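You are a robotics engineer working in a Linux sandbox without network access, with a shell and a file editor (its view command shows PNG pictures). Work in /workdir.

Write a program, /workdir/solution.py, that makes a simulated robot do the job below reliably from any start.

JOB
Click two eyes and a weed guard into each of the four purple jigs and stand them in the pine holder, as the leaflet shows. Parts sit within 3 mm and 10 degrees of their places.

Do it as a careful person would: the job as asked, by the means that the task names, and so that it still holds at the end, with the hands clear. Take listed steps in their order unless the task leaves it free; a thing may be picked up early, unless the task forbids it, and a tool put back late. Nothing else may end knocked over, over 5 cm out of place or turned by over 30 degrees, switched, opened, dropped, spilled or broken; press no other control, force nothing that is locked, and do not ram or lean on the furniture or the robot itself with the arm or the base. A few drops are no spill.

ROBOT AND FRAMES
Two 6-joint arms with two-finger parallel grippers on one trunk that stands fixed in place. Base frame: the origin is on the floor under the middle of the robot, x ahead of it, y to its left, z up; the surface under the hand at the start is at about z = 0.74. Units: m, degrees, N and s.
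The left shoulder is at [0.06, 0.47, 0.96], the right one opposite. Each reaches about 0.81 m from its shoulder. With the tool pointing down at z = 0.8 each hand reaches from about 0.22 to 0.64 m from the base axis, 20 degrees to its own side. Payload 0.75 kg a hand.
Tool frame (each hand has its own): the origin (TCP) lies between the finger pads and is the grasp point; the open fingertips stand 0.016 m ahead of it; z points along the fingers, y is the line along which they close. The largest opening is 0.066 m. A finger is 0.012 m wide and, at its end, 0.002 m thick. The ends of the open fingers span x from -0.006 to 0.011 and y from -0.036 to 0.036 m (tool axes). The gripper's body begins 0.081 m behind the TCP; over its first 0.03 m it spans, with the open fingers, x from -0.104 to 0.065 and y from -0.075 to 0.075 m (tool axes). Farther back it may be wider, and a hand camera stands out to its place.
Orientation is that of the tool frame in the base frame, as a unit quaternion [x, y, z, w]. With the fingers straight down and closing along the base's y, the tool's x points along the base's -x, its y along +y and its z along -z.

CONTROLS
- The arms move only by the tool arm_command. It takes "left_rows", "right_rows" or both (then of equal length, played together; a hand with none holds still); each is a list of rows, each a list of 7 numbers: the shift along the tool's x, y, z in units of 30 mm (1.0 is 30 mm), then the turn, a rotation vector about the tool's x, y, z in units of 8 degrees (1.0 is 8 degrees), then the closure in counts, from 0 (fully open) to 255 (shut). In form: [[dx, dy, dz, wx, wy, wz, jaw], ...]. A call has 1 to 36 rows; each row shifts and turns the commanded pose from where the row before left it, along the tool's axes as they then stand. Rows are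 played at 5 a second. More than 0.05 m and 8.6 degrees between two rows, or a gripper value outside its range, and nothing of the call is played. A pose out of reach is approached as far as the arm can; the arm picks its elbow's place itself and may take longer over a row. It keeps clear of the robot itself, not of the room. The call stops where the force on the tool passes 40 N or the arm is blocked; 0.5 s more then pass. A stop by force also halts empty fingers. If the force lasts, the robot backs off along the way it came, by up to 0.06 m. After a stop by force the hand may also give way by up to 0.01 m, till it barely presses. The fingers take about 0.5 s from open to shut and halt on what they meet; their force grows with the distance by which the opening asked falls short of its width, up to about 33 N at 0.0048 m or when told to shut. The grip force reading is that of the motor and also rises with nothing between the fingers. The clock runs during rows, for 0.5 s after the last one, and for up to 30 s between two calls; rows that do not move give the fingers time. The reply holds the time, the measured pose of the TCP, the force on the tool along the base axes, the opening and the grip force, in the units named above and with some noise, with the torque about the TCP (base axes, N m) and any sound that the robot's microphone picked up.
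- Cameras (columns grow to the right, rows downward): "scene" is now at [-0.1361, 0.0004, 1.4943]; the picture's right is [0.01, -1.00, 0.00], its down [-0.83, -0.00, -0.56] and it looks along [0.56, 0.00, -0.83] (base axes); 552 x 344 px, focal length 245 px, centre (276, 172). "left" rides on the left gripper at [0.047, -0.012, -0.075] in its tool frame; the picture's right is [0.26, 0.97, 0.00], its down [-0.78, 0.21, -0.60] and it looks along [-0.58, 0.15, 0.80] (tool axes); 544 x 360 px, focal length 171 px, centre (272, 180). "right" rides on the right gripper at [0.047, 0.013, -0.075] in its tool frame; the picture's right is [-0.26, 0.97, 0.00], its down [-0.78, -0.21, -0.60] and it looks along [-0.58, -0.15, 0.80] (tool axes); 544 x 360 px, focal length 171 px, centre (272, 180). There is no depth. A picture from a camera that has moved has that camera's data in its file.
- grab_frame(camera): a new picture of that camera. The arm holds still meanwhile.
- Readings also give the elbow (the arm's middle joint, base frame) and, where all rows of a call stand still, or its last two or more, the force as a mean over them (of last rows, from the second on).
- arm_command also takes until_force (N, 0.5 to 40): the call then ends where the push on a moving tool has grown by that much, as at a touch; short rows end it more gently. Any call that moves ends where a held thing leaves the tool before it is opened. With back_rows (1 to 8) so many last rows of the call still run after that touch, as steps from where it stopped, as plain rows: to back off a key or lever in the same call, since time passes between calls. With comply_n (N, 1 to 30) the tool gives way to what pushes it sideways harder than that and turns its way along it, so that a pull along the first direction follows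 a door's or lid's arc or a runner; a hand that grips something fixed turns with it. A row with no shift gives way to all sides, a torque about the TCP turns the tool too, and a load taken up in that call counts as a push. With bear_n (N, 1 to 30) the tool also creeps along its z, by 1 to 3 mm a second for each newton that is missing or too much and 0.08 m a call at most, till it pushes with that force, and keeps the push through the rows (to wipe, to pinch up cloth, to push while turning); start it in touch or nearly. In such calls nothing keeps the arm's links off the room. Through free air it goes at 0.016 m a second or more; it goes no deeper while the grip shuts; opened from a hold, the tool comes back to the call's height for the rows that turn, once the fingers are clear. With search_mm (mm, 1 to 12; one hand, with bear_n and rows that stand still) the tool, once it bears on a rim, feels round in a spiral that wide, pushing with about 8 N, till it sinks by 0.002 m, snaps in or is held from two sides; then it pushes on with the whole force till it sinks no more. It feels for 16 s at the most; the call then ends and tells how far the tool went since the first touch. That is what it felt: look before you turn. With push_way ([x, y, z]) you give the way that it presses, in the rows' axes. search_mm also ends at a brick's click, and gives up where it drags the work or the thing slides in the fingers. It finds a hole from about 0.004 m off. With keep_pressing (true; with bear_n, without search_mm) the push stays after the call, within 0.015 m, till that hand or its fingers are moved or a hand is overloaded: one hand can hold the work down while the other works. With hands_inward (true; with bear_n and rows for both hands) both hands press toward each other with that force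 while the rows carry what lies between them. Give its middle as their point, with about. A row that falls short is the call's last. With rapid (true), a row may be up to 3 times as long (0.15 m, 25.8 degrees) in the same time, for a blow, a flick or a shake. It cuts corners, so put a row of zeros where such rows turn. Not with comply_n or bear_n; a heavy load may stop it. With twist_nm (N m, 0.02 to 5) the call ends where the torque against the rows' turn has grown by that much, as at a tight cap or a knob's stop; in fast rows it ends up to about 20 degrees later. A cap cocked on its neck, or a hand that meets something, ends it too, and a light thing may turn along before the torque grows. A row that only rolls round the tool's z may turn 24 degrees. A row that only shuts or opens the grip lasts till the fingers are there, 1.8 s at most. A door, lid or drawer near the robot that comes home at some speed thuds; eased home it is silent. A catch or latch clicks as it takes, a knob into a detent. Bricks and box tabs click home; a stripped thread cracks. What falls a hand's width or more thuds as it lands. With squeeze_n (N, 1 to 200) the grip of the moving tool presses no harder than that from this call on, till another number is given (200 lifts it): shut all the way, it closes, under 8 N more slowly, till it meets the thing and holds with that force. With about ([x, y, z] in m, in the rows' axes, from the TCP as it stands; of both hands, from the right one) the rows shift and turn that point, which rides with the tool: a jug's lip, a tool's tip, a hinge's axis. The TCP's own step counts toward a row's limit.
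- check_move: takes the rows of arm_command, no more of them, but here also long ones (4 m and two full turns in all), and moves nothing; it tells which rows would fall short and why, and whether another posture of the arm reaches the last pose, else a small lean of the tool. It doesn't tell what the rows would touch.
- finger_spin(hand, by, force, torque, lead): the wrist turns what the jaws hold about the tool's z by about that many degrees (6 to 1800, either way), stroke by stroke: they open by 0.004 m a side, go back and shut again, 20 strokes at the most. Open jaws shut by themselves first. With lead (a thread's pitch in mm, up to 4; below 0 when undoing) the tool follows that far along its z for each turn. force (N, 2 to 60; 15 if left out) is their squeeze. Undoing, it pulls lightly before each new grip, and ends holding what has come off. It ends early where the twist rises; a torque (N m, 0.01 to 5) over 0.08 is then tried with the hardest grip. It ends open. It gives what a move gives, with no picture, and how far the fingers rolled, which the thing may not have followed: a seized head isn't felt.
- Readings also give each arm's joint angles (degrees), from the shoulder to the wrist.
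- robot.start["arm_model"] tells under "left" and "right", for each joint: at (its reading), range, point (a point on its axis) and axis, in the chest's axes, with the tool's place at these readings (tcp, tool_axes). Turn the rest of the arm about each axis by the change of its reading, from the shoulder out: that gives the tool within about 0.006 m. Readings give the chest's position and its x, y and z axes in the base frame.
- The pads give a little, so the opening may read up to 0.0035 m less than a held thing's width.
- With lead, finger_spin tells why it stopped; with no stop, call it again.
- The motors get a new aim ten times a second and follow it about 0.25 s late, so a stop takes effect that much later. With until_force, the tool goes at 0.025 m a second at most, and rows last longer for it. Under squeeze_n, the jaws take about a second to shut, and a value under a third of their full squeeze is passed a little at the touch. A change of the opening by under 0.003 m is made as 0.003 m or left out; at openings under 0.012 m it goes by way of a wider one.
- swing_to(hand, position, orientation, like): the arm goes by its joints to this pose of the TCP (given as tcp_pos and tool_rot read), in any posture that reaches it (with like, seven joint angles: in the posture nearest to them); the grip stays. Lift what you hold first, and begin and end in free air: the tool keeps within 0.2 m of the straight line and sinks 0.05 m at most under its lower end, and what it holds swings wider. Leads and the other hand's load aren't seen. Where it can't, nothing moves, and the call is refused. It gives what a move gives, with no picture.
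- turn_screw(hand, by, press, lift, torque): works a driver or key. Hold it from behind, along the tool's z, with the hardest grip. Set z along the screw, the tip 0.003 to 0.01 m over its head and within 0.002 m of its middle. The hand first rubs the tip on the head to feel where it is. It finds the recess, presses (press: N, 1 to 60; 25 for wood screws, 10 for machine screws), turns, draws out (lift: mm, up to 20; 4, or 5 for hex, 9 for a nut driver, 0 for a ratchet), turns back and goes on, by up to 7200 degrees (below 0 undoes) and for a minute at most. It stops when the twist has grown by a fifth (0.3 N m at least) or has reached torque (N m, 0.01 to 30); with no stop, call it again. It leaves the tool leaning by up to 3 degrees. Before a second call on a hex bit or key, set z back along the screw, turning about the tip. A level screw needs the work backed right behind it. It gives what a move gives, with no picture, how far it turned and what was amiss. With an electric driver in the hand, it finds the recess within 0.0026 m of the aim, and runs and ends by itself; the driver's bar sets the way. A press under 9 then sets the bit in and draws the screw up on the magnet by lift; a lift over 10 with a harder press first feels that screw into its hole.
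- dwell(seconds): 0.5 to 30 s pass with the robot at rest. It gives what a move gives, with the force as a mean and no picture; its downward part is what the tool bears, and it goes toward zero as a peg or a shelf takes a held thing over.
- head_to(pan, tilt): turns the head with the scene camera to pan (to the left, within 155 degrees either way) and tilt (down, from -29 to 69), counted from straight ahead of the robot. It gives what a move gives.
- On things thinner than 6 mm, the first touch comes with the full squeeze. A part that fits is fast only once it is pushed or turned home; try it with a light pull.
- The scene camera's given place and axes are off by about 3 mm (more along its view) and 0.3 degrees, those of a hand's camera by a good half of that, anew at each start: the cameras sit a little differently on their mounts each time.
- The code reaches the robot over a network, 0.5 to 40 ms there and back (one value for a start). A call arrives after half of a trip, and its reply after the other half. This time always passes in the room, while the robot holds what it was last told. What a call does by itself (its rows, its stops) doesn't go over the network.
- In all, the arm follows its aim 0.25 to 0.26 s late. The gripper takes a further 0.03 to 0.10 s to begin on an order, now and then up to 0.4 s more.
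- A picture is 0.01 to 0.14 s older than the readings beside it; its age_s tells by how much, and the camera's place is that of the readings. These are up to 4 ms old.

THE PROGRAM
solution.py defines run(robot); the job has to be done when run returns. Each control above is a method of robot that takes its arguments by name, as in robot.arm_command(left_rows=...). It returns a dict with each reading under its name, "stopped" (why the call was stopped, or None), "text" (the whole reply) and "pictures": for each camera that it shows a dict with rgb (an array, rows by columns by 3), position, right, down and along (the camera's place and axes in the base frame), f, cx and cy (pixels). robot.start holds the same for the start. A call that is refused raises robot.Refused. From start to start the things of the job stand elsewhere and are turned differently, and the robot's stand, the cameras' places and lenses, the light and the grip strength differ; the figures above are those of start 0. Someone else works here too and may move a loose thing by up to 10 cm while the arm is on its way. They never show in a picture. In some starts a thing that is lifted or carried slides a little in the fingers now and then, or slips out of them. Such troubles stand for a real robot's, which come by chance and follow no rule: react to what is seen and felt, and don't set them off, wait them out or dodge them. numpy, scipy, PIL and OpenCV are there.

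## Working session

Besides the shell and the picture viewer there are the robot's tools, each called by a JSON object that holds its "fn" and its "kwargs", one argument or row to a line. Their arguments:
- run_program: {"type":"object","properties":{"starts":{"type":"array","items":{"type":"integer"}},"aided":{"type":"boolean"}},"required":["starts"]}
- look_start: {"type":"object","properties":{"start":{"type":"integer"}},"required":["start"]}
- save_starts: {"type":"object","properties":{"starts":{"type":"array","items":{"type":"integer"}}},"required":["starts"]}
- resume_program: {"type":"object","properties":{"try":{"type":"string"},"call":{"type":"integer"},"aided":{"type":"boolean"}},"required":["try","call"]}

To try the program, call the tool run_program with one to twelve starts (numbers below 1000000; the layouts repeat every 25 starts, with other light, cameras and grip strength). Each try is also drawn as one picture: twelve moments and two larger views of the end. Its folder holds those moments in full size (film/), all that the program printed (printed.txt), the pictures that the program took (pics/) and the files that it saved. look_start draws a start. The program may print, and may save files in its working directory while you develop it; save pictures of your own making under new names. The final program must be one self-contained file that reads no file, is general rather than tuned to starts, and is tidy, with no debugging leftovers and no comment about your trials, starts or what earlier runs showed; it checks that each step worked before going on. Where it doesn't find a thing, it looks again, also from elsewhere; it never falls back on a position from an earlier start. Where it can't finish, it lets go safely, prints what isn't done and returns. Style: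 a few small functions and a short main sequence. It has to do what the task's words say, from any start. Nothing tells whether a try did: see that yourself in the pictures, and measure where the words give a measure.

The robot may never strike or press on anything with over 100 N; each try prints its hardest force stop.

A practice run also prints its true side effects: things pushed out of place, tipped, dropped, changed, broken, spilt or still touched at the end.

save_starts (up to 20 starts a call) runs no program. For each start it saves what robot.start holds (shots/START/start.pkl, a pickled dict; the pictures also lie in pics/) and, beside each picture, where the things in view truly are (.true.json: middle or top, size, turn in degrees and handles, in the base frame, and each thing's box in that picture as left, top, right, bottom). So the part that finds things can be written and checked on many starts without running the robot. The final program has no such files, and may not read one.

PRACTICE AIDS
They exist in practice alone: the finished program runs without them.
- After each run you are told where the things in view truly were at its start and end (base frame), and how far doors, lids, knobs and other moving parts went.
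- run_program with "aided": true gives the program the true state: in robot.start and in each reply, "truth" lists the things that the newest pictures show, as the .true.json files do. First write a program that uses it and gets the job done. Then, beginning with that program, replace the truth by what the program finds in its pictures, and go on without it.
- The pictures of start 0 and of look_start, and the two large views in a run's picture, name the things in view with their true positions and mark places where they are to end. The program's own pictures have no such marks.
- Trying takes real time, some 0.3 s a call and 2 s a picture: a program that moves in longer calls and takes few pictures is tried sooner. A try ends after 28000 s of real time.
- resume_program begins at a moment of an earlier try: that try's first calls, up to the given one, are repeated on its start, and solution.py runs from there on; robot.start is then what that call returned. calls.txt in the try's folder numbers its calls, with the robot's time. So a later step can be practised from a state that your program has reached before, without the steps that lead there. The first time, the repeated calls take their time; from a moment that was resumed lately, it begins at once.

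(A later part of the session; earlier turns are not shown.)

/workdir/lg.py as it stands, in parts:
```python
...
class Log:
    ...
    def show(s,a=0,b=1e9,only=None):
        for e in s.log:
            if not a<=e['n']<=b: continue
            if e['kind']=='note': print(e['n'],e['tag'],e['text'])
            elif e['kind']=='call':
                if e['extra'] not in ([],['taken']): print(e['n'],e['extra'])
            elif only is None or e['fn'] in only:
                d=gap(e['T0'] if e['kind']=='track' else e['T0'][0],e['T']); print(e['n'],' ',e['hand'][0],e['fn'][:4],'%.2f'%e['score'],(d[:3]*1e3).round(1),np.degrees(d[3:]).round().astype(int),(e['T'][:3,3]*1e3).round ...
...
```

```bash
cd /workdir && cat src/f_rig.py src/e_survey.py tail.py lg.py
```

```text
# ---------------------------------------------------------------- the workplace

Dropped = namedtuple("Dropped", "fitted place others")
Loose = namedtuple("Loose", "name place spread")
CLEARANCE = 0.025
HEAD_TURNS = (0, 48), (20, 54), (-20, 54), (0, 56)
BASES = np.array([[0.06, y, 0.9, 0.11] for y in (-0.47, 0.47)])


def through(stops):
    """A path in short steps through joint angles."""
    return np.vstack([np.linspace(a, b, int(norm((b - a) * [2, 2, 2, 1, 1, 1]) / rad(7)) + 2)[1:]
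                      for a, b in zip(stops, stops[1:])])


class Rig:
    """The robot, and what is known of the things on the table."""

    def __init__(self, robot):
        self.robot, self.readings, self.heard = robot, dict(robot.start), ""
        self.holder = self.board = None
        self.stock = {name: set(range(len(spots))) for name, spots in SPOTS.items()}
        self.standing, self.unchecked, self.missed = {}, set(), False
        self.lying, self.strays, self.searched = [], [], []
        self.plan = self.dropped = self.top = self.tidy_top = None
        self.bare, self.back, self.attempts, self.upset = np.zeros(GRID.shape[:2]), 1.0, 0, False
        self.dice = np.random.default_rng(0)
        self.arms = self.left, self.right = Arm(self, "left"), Arm(self, "right")

    def call(self, control, **arguments):
        reply = getattr(self.robot, control)(**arguments)
        self.readings.update(reply)
        self.heard += "".join(row for row in reply["text"].splitlines() if row.startswith("heard"))
        return reply

    @property
    def has_clicked(self):
        return self.heard.rfind("snap") > self.heard.rfind("pop")

    @property
    def jig_hand(self):
        return next((arm for arm in self.arms if arm.load and arm.load.name == "jig"), None)

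    @property
    def middle(self):
        """The place to work over: well inside the table's front edge, and within reach of both hands."""
        return np.array([min(self.holder[0, 3], self.holder[0, 3] / 2 + 0.23), 0, 0.86])

    def other(self, arm):
        return self.right if arm is self.left else self.left

    def overview(self):
        """Find the holder and the parts board with the head's camera, turning it if need be."""
        for arm in self.arms:
            self.park(arm)
        for pan, tilt in HEAD_TURNS:
            picture = self.call("grab_frame", camera="scene")["pictures"]["scene"]
            view = View(picture, camera_pose(picture))
            holder, board = match_plan(view, HOLDER_PLAN, 0.758), match_plan(view, BOARD_PLAN, 0.75)
            if min(holder.score, board.score) > 0.45:
                return view, holder.pose, board.pose
            self.call("head_to", pan=pan, tilt=tilt)
        raise Trouble("the holder or the parts board is not in sight")

    def survey(self):
        view, self.holder, self.board = self.overview()
        self.holder[2, 3], self.board[2, 3] = HOLDER_HEIGHT, BOARD_HEIGHT
        self.back = max(apply(self.holder, HOLDER[0].cloud)[:, 0].max(), self.board[0, 3] + 0.13)
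        self.bare, self.top = bare_table(view), top_view(view, 0.75)
        if not (self.strays or self.missed):
            self.tidy_top = self.top
        taken = np.reshape([(self.holder @ BERTHS[k])[:3, 3] for k in self.standing], (-1, 3))
        self.lying = [place for place in purple_spots(view, 0.768)
                      if (norm(taken - place, axis=1) > 0.028).all()]

    def lose(self, name, fitted, place, spread=0.12):
        """Note that a jig or a part now lies loose near a place."""
        if name == "jig":
            self.dropped = Dropped(fitted, place, self.lying)
        else:
            self.strays.append(Loose(name, place, spread))

    def likeliest_place(self, stray):
        """Where to look next for a loose part: near where it was lost, and where the table has changed."""
        odds = 1 + (novelty(self.tidy_top, self.top, stray.name) / 3) ** 4
        odds /= 1 + (norm(GRID - stray.place[:2], axis=-1) / stray.spread) ** 2
        odds *= (np.abs(GRID - [self.holder[0, 3], 0]) < [0.22, 0.55]).all(-1)
        for place in self.searched:
            odds[norm(GRID - place[:2], axis=-1) < 0.05] *= 0.03
        return np.r_[GRID.reshape(-1, 2)[odds.argmax()], TABLE + 0.01]

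    def bare_around(self, points):
        """How far around each point the table is bare."""
        cells = np.rint((points[..., :2] - GRID[0, 0]) / (CELL * MM)).astype(int)
        return self.bare[tuple(np.moveaxis(np.clip(cells, 0, np.subtract(self.bare.shape, 1)), -1, 0))]

    def floor(self, body):
        """The height that each of these balls has to stay above."""
        x, r = body[..., 0], body[..., 3]
        return np.where(x - r < 0.2, 0.84, np.where(self.bare_around(body) > 0.7 * r, TABLE + 0.008, 0.765))

    def room(self, body, *others):
        """How far balls stay from the table, the things on it, the leaflet behind and others."""
        x, _, z, r = body.reshape(-1, 4).T
        obstacles = [BASES, *others]
        if self.holder is not None:
            obstacles += [balls(self.board @ SPOTS["guard"][k], GUARD_BALLS) for k in self.stock["guard"]]
            obstacles += [balls(self.holder @ BERTHS[k], DONE_BALLS) for k in self.standing]
        heights = np.minimum(z - self.floor(body).ravel(), 0.59 * (z - TABLE) + 0.81 * (self.back - x))
        return min((heights - r).min(), distance(body, np.vstack(obstacles)))

    def route(self, arm, goal):
        """A free path through joint space, or None. A load had better stay low over the table."""
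        other = self.other(arm)
        obstacle = other.body(other.q, other.load)
        ends = np.array([arm.q, goal])
        need = min(CLEARANCE, self.room(arm.body(ends, arm.load), obstacle) - 0.004)
        drawn_in = [ends + share * (TUCKED - ends) * [1, 1, 1, 0, 0, 0] for share in (0, 0.2, 0.4, 0.7, 1)]
        random = [ends + self.dice.normal(size=(2, 6)) * rad(size) for size in range(8, 68) for _ in range(3)]
        paths = [through([arm.q, *np.clip(vias, *EASY_LIMITS), goal]) for vias in drawn_in + random]
        paths[0] = through(ends)

        def risk(path):
            x, _, z = arm.links(path)[2][:, :3, 3].T
            return np.sum(1 + 60 * np.maximum(self.middle[0] - 0.06 - x, 0) + 10 * np.maximum(z - 0.95, 0))

        return next((path for path in (sorted(paths, key=risk) if arm.load else paths)
                     if self.room(arm.body(path, arm.load), obstacle) > need), None)

    def travel(self, arm, goal, together=False):
        """Go to joint angles. The other arm makes way, unless the two are to work together."""
        other = self.other(arm)
        crowded = distance(arm.body(goal, arm.load), other.body(other.q, other.load)) < 0.03
        path = self.route(arm, goal) if together or not crowded else None
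        if path is None and not together:
            self.park(other)
            path = self.route(arm, goal)
        if path is None:
            raise Trouble(f"there is no free way for the {arm.name} arm")
        arm.engaged, arm.in_the_open = False, goal
        note("way", len(path), (arm.links(path)[2][:, 0, 3].min() - self.holder[0, 3]), arm.links(path)[2][:, 2, 3].max()) if arm.load else 0
        arm.follow(path)

    def park(self, arm):
        if np.abs(arm.q - REST).max() > rad(3):
            self.travel(arm, REST, together=True)
# ---------------------------------------------------------------- the table from above

TABLE, CELL = 0.74, 4
GRID = np.stack(np.meshgrid(np.arange(200, 850, CELL), np.arange(-650, 700, CELL), indexing="ij"), -1) * MM
# Plans are boxes (x0, x1, y0, y1) with a weight for finding pine there; later ones cover earlier.
HOLDER_PLAN = ([(-162, 162, -74, 74, -1), (-145, 145, -57, 57, 1)]
               + [(x - 11, x + 11, -44, -10, -3) for x in POCKETS])
BOARD_PLAN = [(-88, 163, -116, 116, -1), (-72, 147, -100, 100, 1), (-68, -52, -55, 55, -3)]


def top_view(view, height):
    """The colours over GRID at this height, as multiples of the table's grey."""
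    top = sample(view.rgb, view.pixels(np.insert(GRID, 2, height, -1))) + 1
    middle = top[(np.abs(GRID - [0.5, 0]) < [0.15, 0.45]).all(-1)]
    chroma = np.ptp(middle, axis=1) / middle.sum(1)
    return np.moveaxis(top / np.median(middle[chroma < np.percentile(chroma, 40)], 0), 2, 0)


def match_plan(view, plan, height):
    """Where on the table a pine thing with this plan lies."""
    r, g, b = top_view(view, height)
    pine = np.prod(np.clip([12 * (g - b) / (r + g + b), 10 * (g / r - 0.7), 4 * (r - 0.85)], 0, 1), 0)
    cells = np.stack(np.mgrid[-52:53, -52:53], -1) * CELL
    best = Sighting(None, -np.inf)
    for yaw in range(0, 360, 2):
        x, y = np.moveaxis(cells @ turn(Z, rad(yaw))[:2, :2], 2, 0)
        weights = np.zeros(x.shape, np.float32)
        for x0, x1, y0, y1, weight in plan:
            weights[(x > x0) & (x < x1) & (y > y0) & (y < y1)] = weight
        fit = cv2.filter2D(pine, -1, weights, borderType=cv2.BORDER_CONSTANT) / (weights > 0).sum()
        if fit.max() > best.score:
            place = GRID.reshape(-1, 2)[fit.argmax()]
            best = Sighting(pose([*place, height]) @ spin(Z, yaw), fit.max())
    return best


def purple_spots(view, height):
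    """The places of the jigs' heads."""
    r, g, b = top_view(view, height)
    purple = cv2.GaussianBlur(b + 0.3 * r - 1.3 * g, (0, 0), 1.5)
    peaks = (purple == cv2.dilate(purple, np.ones((9, 9)))) & (purple > max(0.15, 0.45 * purple.max()))
    return [np.r_[place, height] for place in GRID[peaks]]


def novelty(before, now, name):
    """How far each cell of GRID has turned gold or black between two top views, against the noise."""
    old, new = (np.log((g + 0.3) / (b + 0.3) if name == "eye" else 2 / (g + 0.3)) for _, g, b in (before, now))
    change = cv2.GaussianBlur(np.minimum(new - old, new + 0.03), (0, 0), 1 if name == "eye" else 2)
    return np.maximum(change, 0) / (np.percentile(np.abs(change), 80) + 1e-4)


def bare_table(view):
    """For each cell of GRID, how far around it the table is bare. Small grey patches are not table."""
    top = top_view(view, TABLE)
    grey = cv2.GaussianBlur(top.mean(0), (0, 0), 0.8)
    even = (np.ptp(top, axis=0) < 0.14 * grey) & (np.hypot(*np.gradient(grey)) < 0.06) & (np.abs(grey - 1) < 0.4)
    bare = cv2.distanceTransform(np.pad(even[1:-1, 1:-1], 1).astype(np.uint8), cv2.DIST_L2, 5) * CELL * MM
    _, patch, sizes, _ = cv2.connectedComponentsWithStats((bare > 0.012).astype(np.uint8))
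    return bare * ((patch > 0) & (sizes[patch, cv2.CC_STAT_AREA] * CELL ** 2 > 170 ** 2))



# ======== development logging ========
import pickle as _pk, traceback as _tb
np.set_printoptions(linewidth=220,suppress=True,precision=1)
_LOG=[]; _CL={}; _ST=dict(n=0,depth=0,last=None,tag='',rig=None)
def note(*a): _LOG.append(dict(kind='note',n=_ST['n'],tag=_ST['tag'],text=' '.join('%.2f'%x if isinstance(x,float) else str(x) for x in a)))
def _pack(parts):
    out=[]
    for p in parts:
        k=hash(p.cloud.round(5).tobytes()); _CL.setdefault(k,p.cloud.astype(np.float32)); out.append((k,p.tint,p.role))
    return out
def _call(self,control,**kw):
    r=_call0(self,control,**kw); _ST['n']+=1; _ST['rig']=self
    e=dict(kind='call',n=_ST['n'],control=control,tag=_ST['tag'],r={k:v for k,v in r.items() if k not in('pictures','text')},extra=[x for x in r['text'].splitlines() if not x.startswith(('left','right','chest','time','head ','stops so far'))])
    if control=='grab_frame': _ST['last']=(_ST['n'],kw['camera']); e['pic']={k:v for k,v in r['pictures'][kw['camera']].items() if k!='rgb'}
    _LOG.append(e); return r
_call0=Rig.call; Rig.call=_call
def _wrapv(name):
    f=getattr(View,name)
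    def g(self,parts,T,*a,**k):
        _ST['depth']+=1
        try: s=f(self,parts,T,*a,**k)
        finally: _ST['depth']-=1
        if not _ST['depth']:
            rig=_ST['rig']; h=_ST['last'][1]
            _LOG.append(dict(kind=name,n=_ST['last'][0],hand=h,tag=_ST['tag'],mount=self.mount,screens=[(None,x[1].astype(np.float32),x[2],x[3]) for x in self.screens],parts=_pack(parts),T0=T,T=s.pose,score=s.score,args=a,kw=k,tool=getattr(rig,h).tool if h!='scene' else None,fn=_tb.extract_stack(limit=2)[0].name))
        return s
    setattr(View,name,g)
_wrapv('track'); _wrapv('search')
def _wrapf(name):
    f=globals()[name]
    def g(*a,**k):
        if name=='put_away' and not a[1].load: return
        old=_ST['tag']; _ST['tag']=name+':'+','.join(x if isinstance(x,str) else x.name for x in a if isinstance(x,(str,Arm))); n0=_ST['n']; note('begin')
        try: return f(*a,**k)
        except Exception as e: note('EXC',repr(e)); raise
        finally: _ST['tag']=old
    globals()[name]=g
for _n in ('fetch_jig','fetch_part','take_over','fit','stand','check_berth','fetch_stray','lay_down','put_away'):
    if _n in globals(): _wrapf(_n)
_run0=run
def run(robot):
    try: _run0(robot)
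    except Exception: print(_tb.format_exc()[-700:])
    finally: _pk.dump((_LOG,_CL),open('log.pkl','wb')); print('calls',_ST['n'])
from dev import *
import os
class Log:
    def __init__(s,run=''):
        if run and os.path.isdir('/workdir/runs/'+run): run='/workdir/runs/'+run
        s.dir=sorted(glob.glob('/workdir/runs/*%s*'%run if 'start' in run else '/workdir/runs/%s*'%run))[-1] if not os.path.isdir(run) else run
        s.log,s.cl=pickle.load(open(s.dir+'/log.pkl','rb'))
        s.calls={e['n']:e for e in s.log if e['kind']=='call'}
        s.looks=[e for e in s.log if e['kind'] in('track','search')]
        fs=[f for f in sorted(glob.glob(s.dir+'/pics/*.png'),key=lambda f:int(os.path.basename(f).split('_')[0]))]
        g=[e for e in s.calls.values() if e['control']=='grab_frame']
        s.files=dict(zip([e['n'] for e in g],fs[-len(g):])) if g else {}
    def rgb(s,n): return cv2.imread(s.files[n])[...,::-1]
    def parts(s,e): return [Part(s.cl[k].astype(float),t,r) for k,t,r in e['parts']]
    def view(s,e):
        v=View(dict(s.calls[e['n']]['pic'],rgb=s.rgb(e['n'])),e['mount']); v.screens=e['screens']; return v
    def ov(s,e,w=140,h=140,scale=2.5,full=False):
        v=s.view(e); return overlay(v,[(s.parts(e),e['T'])],None if full else around(v,e['T'],w,h),scale,'%d %s %.2f'%(e['n'],e['tag'][:16],e['score']),s.rgb(e['n']))
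    def show(s,a=0,b=1e9,only=None):
        for e in s.log:
            if not a<=e['n']<=b: continue
            if e['kind']=='note': print(e['n'],e['tag'],e['text'])
            elif e['kind']=='call':
                if e['extra'] not in ([],['taken']): print(e['n'],e['extra'])
            elif only is None or e['fn'] in only:
                d=gap(e['T0'] if e['kind']=='track' else e['T0'][0],e['T']); print(e['n'],' ',e['hand'][0],e['fn'][:4],'%.2f'%e['score'],(d[:3]*1e3).round(1),np.degrees(d[3:]).round().astype(int),(e['T'][:3,3]*1e3).round(1))
np.set_printoptions(linewidth=220,suppress=True,precision=1)
```

```bash
cd /workdir && python - <<'E'
from lg import *
L=Log('036_start213')
L.show(240,262)
print('-----')
for n in range(474,490):
    e=L.calls[n]; r=e['r']
    print(n,e['control'],e['tag'],e['extra'],[np.round(r.get(k,0),3).tolist() for k in('left_tcp_pos','right_tcp_pos')],np.round(r.get('right_ft_force',0)),np.round(r.get('left_ft_force',0)), r.get('stopped'))
L.show(474,490)
E
```

```text
240   r upda 0.66 [-0.3 -0.4 -0.7] [1 0 0] [-15.3  -2.6  54.6]
240 take_over:right align [0.6 0.3 1.2] [-1.3  0.4 -0.5] 0
243   r upda 0.77 [ 1.5 -0.8 -0.9] [ 0  1 -1] [-12.8  -2.2  41.5]
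243 take_over:right align [-1.1  1.1  0.6] [-0.5 -0.7  1. ] 0
246   r upda 0.77 [-0.   0.4 -0.6] [0 0 0] [-12.    0.1  41.9]
246 take_over:right align [-2.1 -1.1  0.2] [-0.3 -0.5  1. ] 0
249   r upda 0.77 [ 0.3 -0.3  0.2] [0 0 0] [-13.2  -1.8  43.1]
249 take_over:right align [-0.9  0.5 -1. ] [-0.7 -0.5  0.8] 0
252   r upda 0.77 [ 0.3 -0.1 -0.1] [0 0 0] [-13.4  -0.4  41.6]
252 take_over:right align [-0.4 -0.5  0.6] [-0.2 -0.9  0.8] 0
253 take_over:right width 4.70
257   r insp 0.75 [ 0.1 -0.8 -0.4] [1 0 1] [-13.3  -1.7  41.2]
257 stand:right begin
257 stand:right way 28 -0.04 0.97
260   r insp 0.79 [-0.5  0.2  0.7] [0 0 0] [-13.7  -1.4  41.9]
260   r find 0.92 [-16.5   0.2 -15.9] [ 3 -1 -1] [-35.7  30.5  53.6]
-----
474 grab_frame take_over:right ['taken'] [0, 0] 0 0 None
475 arm_command take_over:right [] [[0.487, -0.01, 0.883], [0.52, -0.037, 0.898]] [ 5.  3. -3.] [ 3. -2. -1.] None
476 arm_command take_over:right [] [[0.487, -0.01, 0.883], [0.519, -0.037, 0.898]] [-8. -5. -2.] [ 2. -1. -2.] None
477 grab_frame take_over:right ['taken'] [0, 0] 0 0 None
478 arm_command take_over:right [] [[0.487, -0.01, 0.883], [0.519, -0.037, 0.899]] [-7. -4. -1.] [ 2. -2. -2.] None
479 arm_command take_over:right [] [[0.487, -0.01, 0.883], [0.519, -0.037, 0.899]] [-5. -2. -0.] [12. -8.  1.] None
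480 arm_command take_over:right [] [[0.484, 0.002, 0.901], [0.519, -0.037, 0.9]] [-5. -2. -1.] [-8.  7. -3.] None
481 arm_command take_over:right [] [[0.481, 0.031, 0.94], [0.519, -0.037, 0.9]] [-4. -2. -0.] [ 9. -6.  1.] None
482 grab_frame take_over:right ['taken'] [0, 0] 0 0 None
483 arm_command take_over:left [] [[0.481, 0.031, 0.94], [0.519, -0.037, 0.9]] [-1. -1.  0.] [ 8. -6.  0.] None
484 arm_command take_over:left ['stopped in row 23 (right hand): the force on the tool passed its limit at 40 N (the readings are from after the stop); the commanded pose is now the measured one'] [[0.481, 0.031, 0.94], [0.714, -0.35, 1.05]] [-24.   3.  -2.] [ 2. -2.  1.] stopped in row 23 (right hand): the force on the tool passed its limit at 40 N (the readings are from after the stop); the commanded pose is now the measured one
485 swing_to take_over:left ['stopped (right hand): the force on the tool passed its limit at 40 N (the readings are from after the stop); the commanded pose is now the measured one'] [[0.481, 0.031, 0.94], [0.712, -0.35, 1.026]] [-35.   4. -12.] [ 2. -1.  1.] stopped (right hand): the force on the tool passed its limit at 40 N (the readings are from after the stop); the commanded pose is now the measured one
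486 swing_to take_over:left ['stopped (right hand): the force on the tool passed its limit at 40 N (the readings are from after the stop); the commanded pose is now the measured one'] [[0.481, 0.031, 0.94], [0.713, -0.351, 1.013]] [22. -3. -0.] [ 2. -2.  1.] stopped (right hand): the force on the tool passed its limit at 40 N (the readings are from after the stop); the commanded pose is now the measured one
487 arm_command  [] [[0.526, 0.471, 0.942], [0.713, -0.351, 1.007]] [21. -3. -2.] [ 1.  1. -2.] None
488 arm_command  [] [[0.526, 0.471, 0.942], [0.526, -0.469, 0.94]] [ 0.  1. -3.] [ 3. -0.  0.] None
489 grab_frame  ['taken'] [0, 0] 0 0 None
474   r upda 0.87 [-0.  -0.2  0.2] [ 0 -1  0] [31.8 -2.5 18.6]
474 take_over:right align [-2.6  2.3 -0.2] [-0.6  0.2 -0.1] 0
477   r upda 0.79 [0.1 0.1 0. ] [0 0 0] [28.6  0.2 18.1]
477 take_over:right align [ 0.6 -0.3  0.2] [-0.6 -0.2 -0.2] 0
478 take_over:right width 7.40
482   r insp 0.77 [-0.  -0.   0.7] [ 0 -1  1] [28.6 -0.  18.8]
482 take_over:left begin
483 take_over:left way 79 -0.08 1.00
484 ['stopped in row 23 (right hand): the force on the tool passed its limit at 40 N (the readings are from after the stop); the commanded pose is now the measured one']
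485 ['stopped (right hand): the force on the tool passed its limit at 40 N (the readings are from after the stop); the commanded pose is now the measured one']
486 ['stopped (right hand): the force on the tool passed its limit at 40 N (the readings are from after the stop); the commanded pose is now the measured one']
486 take_over:left EXC Trouble('the right arm was stopped: stopped in row 23 (right hand): the force on the tool passed its limit at 40 N (the readings are from after the stop); the commanded pose is now the measured one')
487  way 24 -0.01 1.01
489 take_over:left begin
490 take_over:left way 22 -0.04 0.93
```

```bash
cd /workdir && cat src/d_vis.py | sed -n 1,232p
```

```text
# ---------------------------------------------------------------- vision

Edges = namedtuple("Edges", "points pixels normals tints")
Sighting = namedtuple("Sighting", "pose score")
WIDE = 14, 10, 7, 5, 3, 2, 2


def clearest(sightings):
    return max(sightings, key=lambda seen: seen.score)


def unless_better(seen, others):
    """This sighting, unless one of the others is clearly better."""
    other = clearest(others)
    return other if other.score > seen.score + 0.1 else seen


def sample(image, uv):
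    uv = np.asarray(uv, np.float32)
    return cv2.remap(image, uv[..., 0], uv[..., 1], cv2.INTER_CUBIC, borderMode=cv2.BORDER_REPLICATE)


def camera_pose(picture):
    return pose(picture["position"]) @ facing(np.array(picture["along"]), np.array(picture["right"]))


def outward(sides):
    return unit(sides[:, ::-1] * [1, -1])


class View:
    """A picture, with the camera's pose in the frame in which things are to be found."""

    def __init__(self, picture, mount, screens=()):
        self.mount, self.focal = mount, picture["f"]
        self.centre = np.array([picture["cx"], picture["cy"]]) - 0.5
        self.rgb = cv2.GaussianBlur(picture["rgb"].astype(np.float32), (0, 0), 0.6)
        self.size = np.array(self.rgb.shape[1::-1])
        r, g, b = np.moveaxis(self.rgb, 2, 0)
        self.tints = {"dark": -(r + g + b) / 3, "hole": -r, "gold": g - 1.5 * b, "steel": b,
                      "purple": b + 0.3 * r - 1.4 * g, "wood": r - 1.1 * b}
        self.screens = [self.silhouette(part) for part in screens]

    def rays(self, points):
        return (points - self.mount[:3, 3]) @ self.mount[:3, :3]

    def project(self, rays):
        return rays[..., :2] / np.maximum(rays[..., 2:], 0.004) * self.focal + self.centre

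    def pixels(self, points):
        return self.project(self.rays(points))

    def inside(self, uv, margin=3):
        return ((uv > margin) & (uv < self.size - 1 - margin)).all(-1)

    def crosses(self, sight, table, margin):
        """Which of some balls a line of sight passes within a margin of millimetres."""
        return norm(np.cross(table[:, :3] - self.mount[:3, 3], sight), axis=1) < table[:, 3] + margin * MM

    def silhouette(self, part):
        """A part's outline as corners and their pixels, a plane through it, and its tint."""
        rays = self.rays(part.cloud)
        uv = self.project(rays)
        order = cv2.convexHull(uv.astype(np.float32), returnPoints=False)[:, 0]
        nearness = 1 / np.maximum(rays[:, 2], 0.004)
        plane = np.linalg.lstsq(np.insert(uv, 2, 1, 1), nearness, rcond=None)[0]
        return part.cloud[order], uv[order], plane, part.tint

    def shades(self, parts, T):
        """The brightness of the pixels that lie well inside a thing's outline."""
        mask = np.zeros(self.rgb.shape[:2], np.uint8)
        for part in placed(T, parts):
            cv2.fillConvexPoly(mask, np.rint(16 * self.silhouette(part)[1]).astype(np.int32), 1, shift=4)
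        return self.rgb[cv2.erode(mask, np.ones((3, 3))) > 0].max(1)

    def unhidden(self):
        """A mask of the pixels that are well clear of the screens."""
        mask = np.ones(self.rgb.shape[:2], np.float32)
        for screen in self.screens:
            cv2.fillConvexPoly(mask, screen[1].astype(np.int32), 0)
        return cv2.erode(np.pad(mask[1:-1, 1:-1], 1), np.ones((7, 7)))

    def outline(self, part):
        """Points about 2.5 pixels apart along a part's outline, and the outward normals."""
        if part.role == "wire":
            ends = part.cloud
            return (ends[1:] + ends[:-1]) / 2, outward(np.diff(self.pixels(ends), axis=0))
        cloud = part.cloud[self.inside(self.pixels(part.cloud), -400) & (self.rays(part.cloud)[:, 2] > 0.01)]
        if len(cloud) < 3:
            return np.zeros((0, 3)), np.zeros((0, 2))
        corners, uv = self.silhouette(part._replace(cloud=cloud))[:2]
        sides = np.roll(uv, -1, 0) - uv
        ends = np.r_[0, np.cumsum(norm(sides, axis=1))]
        count = int(np.clip(ends[-1] / 2.5, 8, 140))
        index = np.interp((np.arange(count) + 0.5) / count * ends[-1], ends, np.arange(len(ends)))
        k = np.minimum(index.astype(int), len(uv) - 1)
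        points = corners[k] + (index - k)[:, None] * (np.roll(corners, -1, 0) - corners)[k]
        return points, outward(sides[k])

    def edges(self, parts, T, hiding=True):
        """The points of the parts' outlines that this view should show with the thing at T."""
        parts = placed(T, parts)
        found = [(k, *self.outline(part)) for k, part in enumerate(parts) if part.role != "screen"]
        owner = np.concatenate([np.full(len(points), k) for k, points, _ in found])
        points, normals = (np.vstack([f[i] for f in found]) for i in (1, 2))
        tints = np.array([part.tint for part in parts])[owner]
        uv, nearness = self.pixels(points), 1 / np.maximum(self.rays(points)[:, 2], 0.004)
        shown = self.inside(uv)
        screens = [(k, self.silhouette(part)) for k, part in enumerate(parts)
                   if part.role in ("solid", "screen")]
        for k, (_, polygon, plane, tint) in screens + [(-1, s) for s in self.screens if hiding]:
            out = outward(np.roll(polygon, -1, 0) - polygon)
            beside = (np.array([uv, uv + 2 * normals]) @ out.T - (polygon * out).sum(1)).max(-1)
            behind = (beside[0] < 2.2) & (nearness < uv @ plane[:2] + plane[2])
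            shown &= (owner == k) | ~np.where(tints == tint, beside.min(0) < 0.3, behind)
        wires = np.array([part.role == "wire" for part in parts])[owner]
        return Edges(points[shown], uv[shown], normals[shown], np.where(wires, "wire", tints)[shown])

    def measure(self, edges, reach):
        """How far along its normal each edge shows in the picture, and how strongly."""
        t = np.arange(-reach - 2, reach + 2.01, 0.25)
        response = np.zeros((len(edges.points), len(t) - 16))
        for tint in set(edges.tints):
            mine = edges.tints == tint
            across = edges.pixels[mine, None] + edges.normals[mine, None] * t[:, None]
            p = sample(self.tints["dark" if tint == "wire" else tint], across)
            response[mine] = (p[:, 8:-8] - np.maximum(p[:, :-16], p[:, 16:]) if tint == "wire"
                              else p[:, 4:-12] - p[:, 12:-4])
        peak = response.argmax(1)
        k = np.clip(peak, 1, response.shape[1] - 2)
        a, b, c = (response[np.arange(len(k)), k + i] for i in (-1, 0, 1))
        return t[k + 8] + 0.25 * np.clip((a - c) / (2 * (a - 2 * b + c) - 1e-9), -1, 1), b * (k == peak)

    def slopes(self, edges):
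        """How far each edge moves along its normal when its point moves along x, y and z."""
        moved = self.pixels(edges.points + 1e-5 * np.eye(3)[:, None]) - edges.pixels
        return (moved * edges.normals).sum(-1).T / 1e-5

    def hits(self, parts, T):
        """For each point of the outline, whether it shows where it should."""
        offset, strength = self.measure(self.edges(parts, T), 2)
        return (np.abs(offset) < 0.9) & (strength > 8)

    def score(self, parts, T):
        hits = self.hits(parts, T)
        return hits.sum() / (len(hits) + 5)

    def track(self, parts, T, mm, degrees, reaches=(5, 4, 3, 2, 2), prior=None):
        """Fit a pose to the edges near T; it is known beforehand to about mm and degrees."""
        prior = T if prior is None else prior
        trust = np.diag(np.r_[np.ones(3) * mm * MM, np.ones(3) * rad(degrees)] ** -2.0)
        for reach in reaches:
            edges = self.edges(parts, T)
            offset, strength = self.measure(edges, reach)
            G = self.slopes(edges)
            J, d = np.hstack([G, np.cross(edges.points - T[:3, 3], G)]), np.zeros(6)
            for width in np.array([0.75, 0.5, 0.25]) * reach:
                w = 6 * np.clip(strength / 6 - 1, 0, 1) / (1 + ((offset - J @ d) / width) ** 2) ** 2
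                d = solve(J.T @ (J * w[:, None]) + trust, J.T @ (w * offset) + trust @ gap(T, prior))
            T = step(T, d)
        return Sighting(T, self.score(parts, T))

    def regain(self, parts, T, pivot):
        """Look more widely for a thing that may have turned about a point."""
        turns = [pose(pivot) @ spin(axis, degrees) @ pose(-pivot)
                 for axis in (X, Y, Z) for degrees in (-22, -10, 10, 22)]
        return clearest(self.track(parts, guess, 3, 6, (10, 8, 6, 4, 3, 2, 2)) for guess in [T, *(turns @ T)])

    def search(self, parts, guesses):
        """Find a thing from rough guesses; the search widens if it does not show clearly."""
        seen = self.sweep(parts, guesses, 14)
        if seen.score < 0.8:
            seen = unless_better(seen, [self.sweep(parts, guesses, 24)])
            seen = unless_better(seen, [self.track(parts, seen.pose @ spin(axis, degrees), 20, 6, WIDE)
                                        for axis in (X, Y, Z) for degrees in (-7, 7)])
        return seen

    def sweep(self, parts, guesses, degrees):
        """The best fit from guesses that may be off by so many degrees as the camera sees it."""
        grid = rad(np.arange(-degrees, degrees + 0.1, 0.7))
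        tilts = Rotation.from_rotvec([[a, b, 0] for a in grid for b in grid]).as_matrix()
        falls = {name: -np.stack(np.gradient(cv2.GaussianBlur(image, (0, 0), 1.6))[::-1], -1)
                 * self.unhidden()[..., None] for name, image in self.tints.items()}
        found = []
        for guess in guesses:
            edges, votes = self.edges(parts, guess, hiding=False), np.zeros(len(tilts))
            for tint in set(edges.tints) - {"wire"}:
                mine = edges.tints == tint
                uv = self.project(self.rays(edges.points[mine]) @ tilts.transpose(0, 2, 1))
                fall = (sample(falls[tint], uv) * edges.normals[mine]).sum(-1)
                votes += np.clip(fall / 12, 0, 1).sum(1)
            best = votes.argmax()
            T = self.mount @ pose(axes=tilts[best]) @ inv(self.mount) @ guess
            found.append((votes[best] / (len(edges.points) + 5), T, guess))
        found.sort(key=lambda f: -f[0])
        return clearest(self.track(parts, T, 20, 6, (8, 6, 5, 4, 3, 2, 2), guess) for _, T, guess in found[:6])


def specks(view, name):
    """Sight lines to the gold or black specks that are not on a jig, and how plain each one is."""
    r, g, b = np.moveaxis(view.rgb + 15, 2, 0)
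    free = view.unhidden() * (cv2.dilate((b + 0.3 * r) / g, np.ones((15, 15))) < 1.75)
    shade = np.log(g / b if name == "eye" else 1 / g)
    contrast = cv2.morphologyEx(shade, cv2.MORPH_TOPHAT, np.ones((23, 23)))
    mass = np.clip(contrast - 0.15, 0, 1) * np.clip(shade - np.percentile(shade[:150], 30) - 0.2, 0, 0.6) * free
    blur, least = (4, 0.015) if name == "eye" else (10, 0.03)
    mass = cv2.GaussianBlur(mass, (0, 0), blur)
    v, u = np.nonzero((mass == cv2.dilate(mass, np.ones((15, 15)))) & (mass > least))
    return zip(unit(np.insert(np.c_[u, v] - view.centre, 2, view.focal, 1) @ view.mount[:3, :3].T), mass[v, u])


def calibrate(picture, tool, opening):
    """The hand camera's pose on the tool, refined by where it sees the fingers' edges."""
    view = View(picture, inv(tool) @ camera_pose(picture))
    stretches = np.linspace(-0.1, 0.92, 14), np.linspace(0.25, 0.75, 5), np.linspace(0.1, 1.6, 14)
    points, ways = [], []
    for side in (-1, 1):
        corners = (FINGER + [0, opening / 2, 0]) * [1, side, 1] * MM
        for a, b, t in zip(corners, corners[1:], stretches):
            points += list(a + t[:, None] * (b - a))
            ways += [side * 1e-4 * unit(a - b)] * len(t)
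    points = np.array(points)
    for reach in (9, 7, 5, 3, 2, 2):
        uv = view.pixels(points)
        edges = Edges(points, uv, outward(view.pixels(points + ways) - uv), np.full(len(uv), "dark"))
        offset, strength = view.measure(edges, reach)
        offset, J = offset + 0.2, -view.slopes(edges)
        w = 16 * (strength > 10) / (1 + (5 * offset / reach) ** 2)
        view.mount[:3, 3] += solve(J.T @ (J * w[:, None]) + np.eye(3) / 0.002 ** 2, J.T @ (w * offset))
    return view.mount
```

```bash
cd /workdir && python - <<'E'
from lg import *
L=Log('036_start213')
for n in range(483,489):
    e=L.calls[n]; r=e['r']
    print(n,r.get('right_joint angles'),r.get('right_elbow'))
L.show(260,285)
print()
L.show(675,700)
E
cat sm.py; cat /tmp/two.py
```

```text
483 [32.3, 40.4, 0.0, 77.0, 68.9, 40.3, -16.3] [0.263, -0.3419, 1.1501]
484 [-5.5, 59.5, 0.0, 20.8, 68.8, 77.4, -17.4] [0.3471, -0.498, 1.0612]
485 [-5.5, 60.2, 0.0, 23.0, 68.4, 78.0, -16.9] [0.3491, -0.4979, 1.0569]
486 [-5.5, 61.3, 0.0, 23.1, 68.2, 78.0, -17.0] [0.3499, -0.498, 1.052]
487 [-5.5, 61.5, 0.0, 23.7, 68.2, 77.9, -17.4] [0.351, -0.4979, 1.0509]
488 [0.0, 20.5, 0.0, 85.2, 0.1, 69.4, 0.1] [0.221, -0.47, 1.2201]
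260   r insp 0.79 [-0.5  0.2  0.7] [0 0 0] [-13.7  -1.4  41.9]
260   r find 0.92 [-16.5   0.2 -15.9] [ 3 -1 -1] [-35.7  30.5  53.6]
263   r insp 0.73 [-0.5  0.2  0.7] [0 0 0] [-13.8  -1.5  41.9]
263   r upda 0.36 [-3.5  4.   1.7] [ 0 -4 -2] [-20.1  18.2  58. ]
263   r <gen 0.48 [ 1.7 -0.8  3.7] [-3 -3  7] [-15.8  17.1  56.3]
263   r <gen 0.51 [ 4.4 -1.5 -8.7] [ 4 -1  5] [-18.4  17.   54.7]
263 stand:right align [-3.9  0.3 -0.8] [ 3.  -5.7 -3. ] 0
265   r insp 0.75 [-0.5  0.2  0.6] [0 0 0] [-13.7  -1.5  41.8]
265   r upda 0.41 [-0.4  1.6  0.4] [ 1 -2  1] [-17.1  16.2  57.2]
265   r <gen 0.51 [1.4 0.1 4.5] [-8 -2  4] [-13.1  16.2  56.3]
265   r <gen 0.45 [ 0.5 -0.6 -3.7] [ 8 -1  0] [-19.2  15.8  58.9]
265 stand:right align [-1.6 -1.6 -0.4] [ 1.3 -2.4 -0.2] 0
268   r insp 0.73 [-0.1  0.   0. ] [0 0 0] [-13.8  -1.4  41.8]
268   r upda 0.19 [-4.2  4.4  4.1] [-2 -2 -4] [-18.8  10.3  51. ]
268   r <gen 0.31 [-2.   7.8  8.1] [-3 -1  0] [-18.1  18.2  53.7]
268   r <gen 0.30 [ 0.4 -4.9 -3.1] [ 9 -6  7] [-21.3   5.4  53.2]
269   r insp 0.73 [-0.2  0.   0.2] [0 0 0] [-13.9  -1.4  42. ]
269   r find 0.63 [ 6.   6.8 -6.5] [-8  6  2] [-12.9  17.2  44.5]
269 stand:right EXC Trouble('a thing is not where it was expected')
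271  way 21 -0.01 0.94
273 take_over:left begin
274 take_over:left way 24 -0.11 0.96
276   r insp 0.69 [-0.4 -0.1  1.2] [ 0  0 -1] [-14.2  -1.6  43. ]
278   l find 0.78 [ -2.  -12.6  -9.9] [ 2  5 -3] [ 29.3 -15.8  82.2]
280   l upda 0.65 [-0.3  0.7 -1.1] [-1  0  0] [29.8 -0.6 57.9]
280   l <gen 0.66 [-0.8  0.5  5.9] [0 0 0] [29.8 -0.6 57.9]
280   l <gen 0.65 [ 0.8 -0.5 -5.9] [0 0 0] [29.8 -0.6 58. ]
280 take_over:left align [-0.4  0.9  0.3] [ 0.4 -0.2  0.3] 0
282   l upda 0.76 [-0.5  0.6  0. ] [0 0 0] [29.2  1.2 33. ]
282 take_over:left align [ 0.1 -0.8 -0.7] [ 0.5 -0.1 -0.2] 0
285   l upda 0.73 [-0.2  0.2 -0.6] [0 0 0] [28.7 -0.2 18.2]
285 take_over:left align [0.6 0.4 0.1] [ 0.4 -0.1 -0.2] 0

677   r insp 0.76 [-0.3 -0.4  0.6] [0 0 0] [-14.2  -1.7  43.1]
677 stand:right begin
677 stand:right way 37 -0.03 1.01
680   r insp 0.75 [ 0.3  0.3 -1. ] [-1  0  0] [-13.9  -1.3  42.1]
680   r find 0.92 [-17.3   0.8 -16. ] [ 3 -2  0] [-41.8  29.3  54.1]
683   r insp 0.68 [-0.   0.2 -0.4] [0 0 0] [-14.2  -1.5  42.7]
683   r upda 0.36 [-2.4  3.6  3.3] [ 0 -4 -2] [-21.1  16.9  61.4]
683   r <gen 0.51 [ 2.1 -1.   2.5] [-3 -4  8] [-16.4  15.7  58.6]
683   r <gen 0.49 [ 5.  -1.9 -9.7] [ 5 -5  7] [-18.8  15.2  57.1]
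683 stand:right align [-2.1 -7.  -1.8] [11.1 -2.6 -1.7] 0
685   r insp 0.73 [-0.6 -0.1  0.7] [0 0 0] [-14.8  -1.8  43.7]
685   r upda 0.13 [-1.5  2.1  0.6] [ 0 -1 -1] [-20.6  16.   59.1]
685   r <gen 0.17 [ 15.2  -9.3 -36.2] [-26 -13   7] [-2.7  6.5 17.6]
685   r <gen 0.36 [-0.6 -2.4 -0.6] [-5  5 -3] [-23.8  13.8  63.9]
686   r insp 0.74 [-0.1 -0.1 -0.4] [0 0 0] [-14.3  -1.8  42.6]
686   r find 0.85 [  5.8 -10.3  -2.4] [ 4 12 -5] [-14.8   5.6  56.7]
686 stand:right align [ 4.2 -1.5 -9.1] [-12.4   0.8   3.3] 0
689   r insp 0.74 [ 0.   0.3 -0.3] [0 0 0] [-14.2  -1.4  42.8]
689   r upda 0.16 [-0.7 -2.1 -3.8] [0 0 0] [-20.4  11.7  54.1]
689   r <gen 0.45 [ 2.1  0.9 -2.9] [ 5 -5  4] [-15.5  12.5  45.8]
689   r <gen 0.11 [-1.1  6.3  9.8] [-8  3 -2] [-24.3  18.   69.2]
689 stand:right align [ -8.3   2.  -12.3] [ 2.8 -7.2 -2.2] 0
691   r insp 0.74 [ 0.3 -0.3 -0.7] [0 0 1] [-13.9  -1.9  42.3]
691   r upda 0.14 [ 1.5 -2.  -5.7] [0 0 0] [-19.   11.8  51.6]
691   r <gen 0.25 [ 7.8 -4.2 -8.3] [ -8 -18  16] [-8.5  7.6 37.9]
691   r <gen 0.11 [-0.5 -2.7 -0.4] [6 1 1] [-22.3   9.1  56.5]
692   r insp 0.81 [ 0.   0.  -0.3] [0 0 1] [-14.1  -1.7  42.7]
692   r find 0.31 [ 15.9  13.8 -21.1] [-22   3  -6] [-3.1 25.6 30.4]
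692 stand:right EXC Trouble('a thing is not where it was expected')
694  way 20 -0.01 0.94
696 stand:right begin
696 stand:right way 22 0.01 0.94
698   r insp 0.74 [ 0.1  0.2 -0. ] [0 0 0] [-14.1  -1.4  42.7]
698   r find 0.93 [-16.9   0.7 -16. ] [ 3 -2 -1] [-40.6  33.   53.4]
# compact per-step summary of a run
from lg import *
def summary(run,only=None):
    l=Log(run); seg=[]
    for e in l.log:
        if e['kind']=='note' and e['text']=='begin': seg.append(dict(tag=e['tag'],n=e['n'],al=0,notes=[],sc=[],push=[],ins=[]))
        elif not seg: continue
        elif e['kind']=='note':
            t=e['text']
            if t.startswith('align'): seg[-1]['al']+=1; seg[-1]['last']=t[6:]; seg[-1]['p']=0
            elif t.startswith(('way','width')): pass
            elif t.startswith('push'):
                w=t.split(); 
                if not seg[-1].get('p'): seg[-1]['push'].append('')
                seg[-1]['p']=1; seg[-1]['push'][-1]='d%.0f l%.1f f%.0f%s'%(float(w[1]),float(w[2]),float(w[3]),'*' if 'snap' in t else '')
            else: seg[-1]['notes'].append(t[:90])
        elif e['kind']=='call':
            x=[y for y in e['extra'] if y!='taken' and y!='heard: snap' and 'so far' not in y]
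            if x: seg[-1]['notes'].append(('%d:%s'%(e['n'],x))[:110])
        elif e['fn']=='inspect': seg[-1]['ins'].append(e['score'])
        else: seg[-1]['sc'].append(e['score'])
    for s in seg:
        if only is None or only(s): print(s['n'],s['tag'],'al%d'%s['al'],'sc%.2f'%min(s['sc'] or [9]),'in%.2f'%min(s['ins'] or [9]),'|'.join(s['push']),' '.join(s['notes']))
    return l
if __name__=='__main__':
    for r in sys.argv[1:]: print(r); summary(r)
import sys; sys.path.insert(0,'/workdir')
from lg import *
def two(l,n,w=200,h=170,s=1.8):
    es=[e for e in l.looks if e['n']==n]
    ins=[e for e in es if e['fn']=='inspect'][-1:]; up=[e for e in es if e['fn'] not in('inspect','<genexpr>')][-1:]
    if not ins+up: return cv2.resize(draw(l.rgb(n),scale=1),(int(round(w*s)),int(round(h*s))))
    e=(up or ins)[0]; v=l.view(e)
    return overlay(v,[(l.parts(x),x['T']) for x in ins+up],around(v,(ins or up)[0]['T'],w,h),s,'%d'%n,l.rgb(n))
if __name__=='__main__':
    l=Log(sys.argv[1]); sheet([two(l,min(l.files,key=lambda k:abs(k-int(n)))) for n in sys.argv[2:]],4)
```

```bash
cd /workdir && python - <<'E'
from lg import *
L=Log('036_start223')
L.show(1780,1810)
for n in range(1780,1800):
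    e=L.calls[n]; r=e['r']
    if 'left_tcp_pos' in r: print(n,e['control'],np.round(r['left_tcp_pos'],3).tolist(),r.get('left_joint angles'),r['left_ft_force'])
E
```

```text
1780   l upda 0.83 [0.4 0.1 0. ] [0 0 0] [4.1 0.5 7.2]
1780 take_over:left align [-0.5 -0.5  0.4] [0.4 0.7 0.3] 0
1781 take_over:left width 22.50
1785   l insp 0.86 [-0.5  0.2  0.1] [0 0 0] [3.5 0.2 7.3]
1785  way 21 -0.03 0.94
1788 lay_down:left begin
1788 lay_down:left way 7 -0.06 0.93
1789 ['stopped in row 8 (left hand): the force on the tool passed its limit at 40 N (the readings are from after the stop); the commanded pose is now the measured one']
1791 lay_down:left EXC Trouble('the left arm was stopped: stopped in row 8 (left hand): the force on the tool passed its limit at 40 N (the readings are from after the stop); the commanded pose is now the measured one')
1791  way 6 -0.03 0.94
1793 lay_down:left begin
1793 lay_down:left way 7 -0.05 0.93
1794 lay_down:left lay [444. 606. 756.] [   8. -100.   -1.] 0.00
1796 ['stopped in row 16 (left hand): the force on the tool passed its limit at 40 N (the readings are from after the stop); the commanded pose is now the measured one']
1798 lay_down:left EXC Trouble('the left arm was stopped: stopped in row 16 (left hand): the force on the tool passed its limit at 40 N (the readings are from after the stop); the commanded pose is now the measured one')
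1799  way 7 -0.04 0.94
1801 lay_down:left begin
1801 lay_down:left way 7 -0.04 0.93
1802 lay_down:left lay [460. 594. 756.] [  -2. -100.   -1.] 0.00
1781 arm_command [0.468, 0.054, 0.945] [56.3, 28.5, 0.0, 84.0, -51.5, 43.9, -72.0] [2.6, -3.3, 0.0]
1782 arm_command [0.468, 0.054, 0.945] [56.3, 28.5, 0.0, 84.1, -51.5, 43.9, -71.8] [2.2, -3.3, -0.3]
1783 arm_command [0.468, 0.054, 0.945] [56.3, 28.5, 0.0, 84.1, -51.5, 43.9, -71.8] [1.9, -2.9, 0.0]
1784 arm_command [0.468, 0.054, 0.945] [56.3, 28.5, 0.0, 84.1, -51.5, 43.9, -71.8] [1.7, -3.9, 0.3]
1786 arm_command [0.526, 0.47, 0.944] [0.0, 20.1, 0.0, 85.1, -0.1, 69.8, 0.1] [8.5, 0.6, -0.3]
1787 arm_command [0.526, 0.47, 0.944] [0.0, 20.0, 0.0, 85.2, -0.1, 69.8, 0.2] [3.0, 0.5, -0.5]
1789 arm_command [0.473, 0.575, 0.85] [-13.7, 27.1, 0.0, 93.2, -1.4, 66.2, -6.6] [-1.7, -0.3, 0.4]
1790 swing_to [0.473, 0.575, 0.85] [-13.7, 27.0, 0.0, 93.1, -1.4, 66.2, -6.6] [-1.0, -0.4, 0.0]
1791 swing_to [0.474, 0.575, 0.851] [-13.7, 27.0, 0.0, 93.1, -1.4, 66.2, -6.6] [-1.0, -0.3, -0.6]
1792 arm_command [0.525, 0.469, 0.943] [0.1, 20.0, 0.0, 85.4, 0.2, 69.8, 0.2] [1.0, -0.2, -0.1]
1794 arm_command [0.472, 0.576, 0.842] [-14.1, 27.8, 0.0, 93.7, -0.9, 65.3, -13.6] [-0.2, -23.8, 8.2]
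1795 arm_command [0.457, 0.576, 0.775] [-14.4, 34.2, 0.0, 98.2, -1.4, 55.6, -13.6] [3.8, -26.1, 5.3]
1796 arm_command [0.458, 0.574, 0.766] [-14.4, 35.5, 0.0, 97.9, -0.9, 55.2, -12.7] [-2.6, -1.5, 0.7]
1797 swing_to [0.458, 0.574, 0.766] [-14.4, 35.5, 0.0, 97.9, -0.9, 55.3, -12.7] [-2.7, -1.2, 1.0]
1798 swing_to [0.458, 0.574, 0.766] [-14.4, 35.5, 0.0, 97.8, -0.9, 55.3, -12.7] [-3.7, -0.3, -0.1]
1799 arm_command [0.457, 0.574, 0.809] [-14.4, 30.1, 0.0, 97.4, -0.8, 61.1, -12.7] [0.7, 0.7, -0.1]
```

```bash
cd /workdir && ls runs/036_start223 runs/036_start223/film; python - <<'E'
from lg import *
L=Log('036_start223')
ns=[n for n in L.files if L.calls[n]['pic']['f']>200]
print(ns[-5:])
import cv2
im=cv2.imread(L.files[ns[-1]]); cv2.imwrite('pics/a.png',cv2.resize(im,None,fx=2,fy=2,interpolation=cv2.INTER_CUBIC))
E
tail -40 runs/036_start223/printed.txt
```

```text
runs/036_start223:
calls.txt
film
film.png
log.pkl
pics
printed.txt
solution.py

runs/036_start223/film:
00_0s.png
01_268s.png
02_1305s.png
03_1729s.png
04_2109s.png
05_2266s.png
06_2293s.png
07_2332s.png
08_2359s.png
09_2387s.png
10_2549s.png
11_2589s.png
[1687, 1688, 1788, 1793, 1801]
A step failed: a thing has slid in the fingers
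A step failed: the left eye has come out again
A step failed: there is no room for the fingers
A step failed: there is no room for the fingers
A step failed: a thing is not where it was expected
A step failed: the left arm was stopped: stopped in row 8 (left hand): the held thing left the tool; the commanded pose is now the measured one
A step failed: the right eye does not click in
A step failed: the right arm was stopped: stopped in row 14 (right hand): the held thing left the tool; the commanded pose is now the measured one
A step failed: the loose eye is not in sight
A step failed: the loose eye is not in sight
A step failed: the loose eye is not in sight
A step failed: the loose eye is not in sight
A step failed: the loose eye is not in sight
A step failed: the loose eye is not in sight
A step failed: the loose eye is not in sight
A step failed: the loose eye is not in sight
A step failed: the loose eye is not in sight
A step failed: the loose eye is not in sight
A step failed: the loose eye is not in sight
A step failed: the loose eye is not in sight
A step failed: the loose eye is not in sight
A step failed: the loose eye is not in sight
A step failed: the loose eye is not in sight
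A dropped eye cannot be picked up
A step failed: no eye is left
A step failed: the left arm was stopped: stopped in row 8 (left hand): the force on the tool passed its limit at 40 N (the readings are from after the stop); the commanded pose is now the measured one
A step failed: the left arm was stopped: stopped in row 16 (left hand): the force on the tool passed its limit at 40 N (the readings are from after the stop); the commanded pose is now the measured one
Not done: 1 jigs are not finished and in the holder; 3 of those in it are not checked.
calls 1811
```

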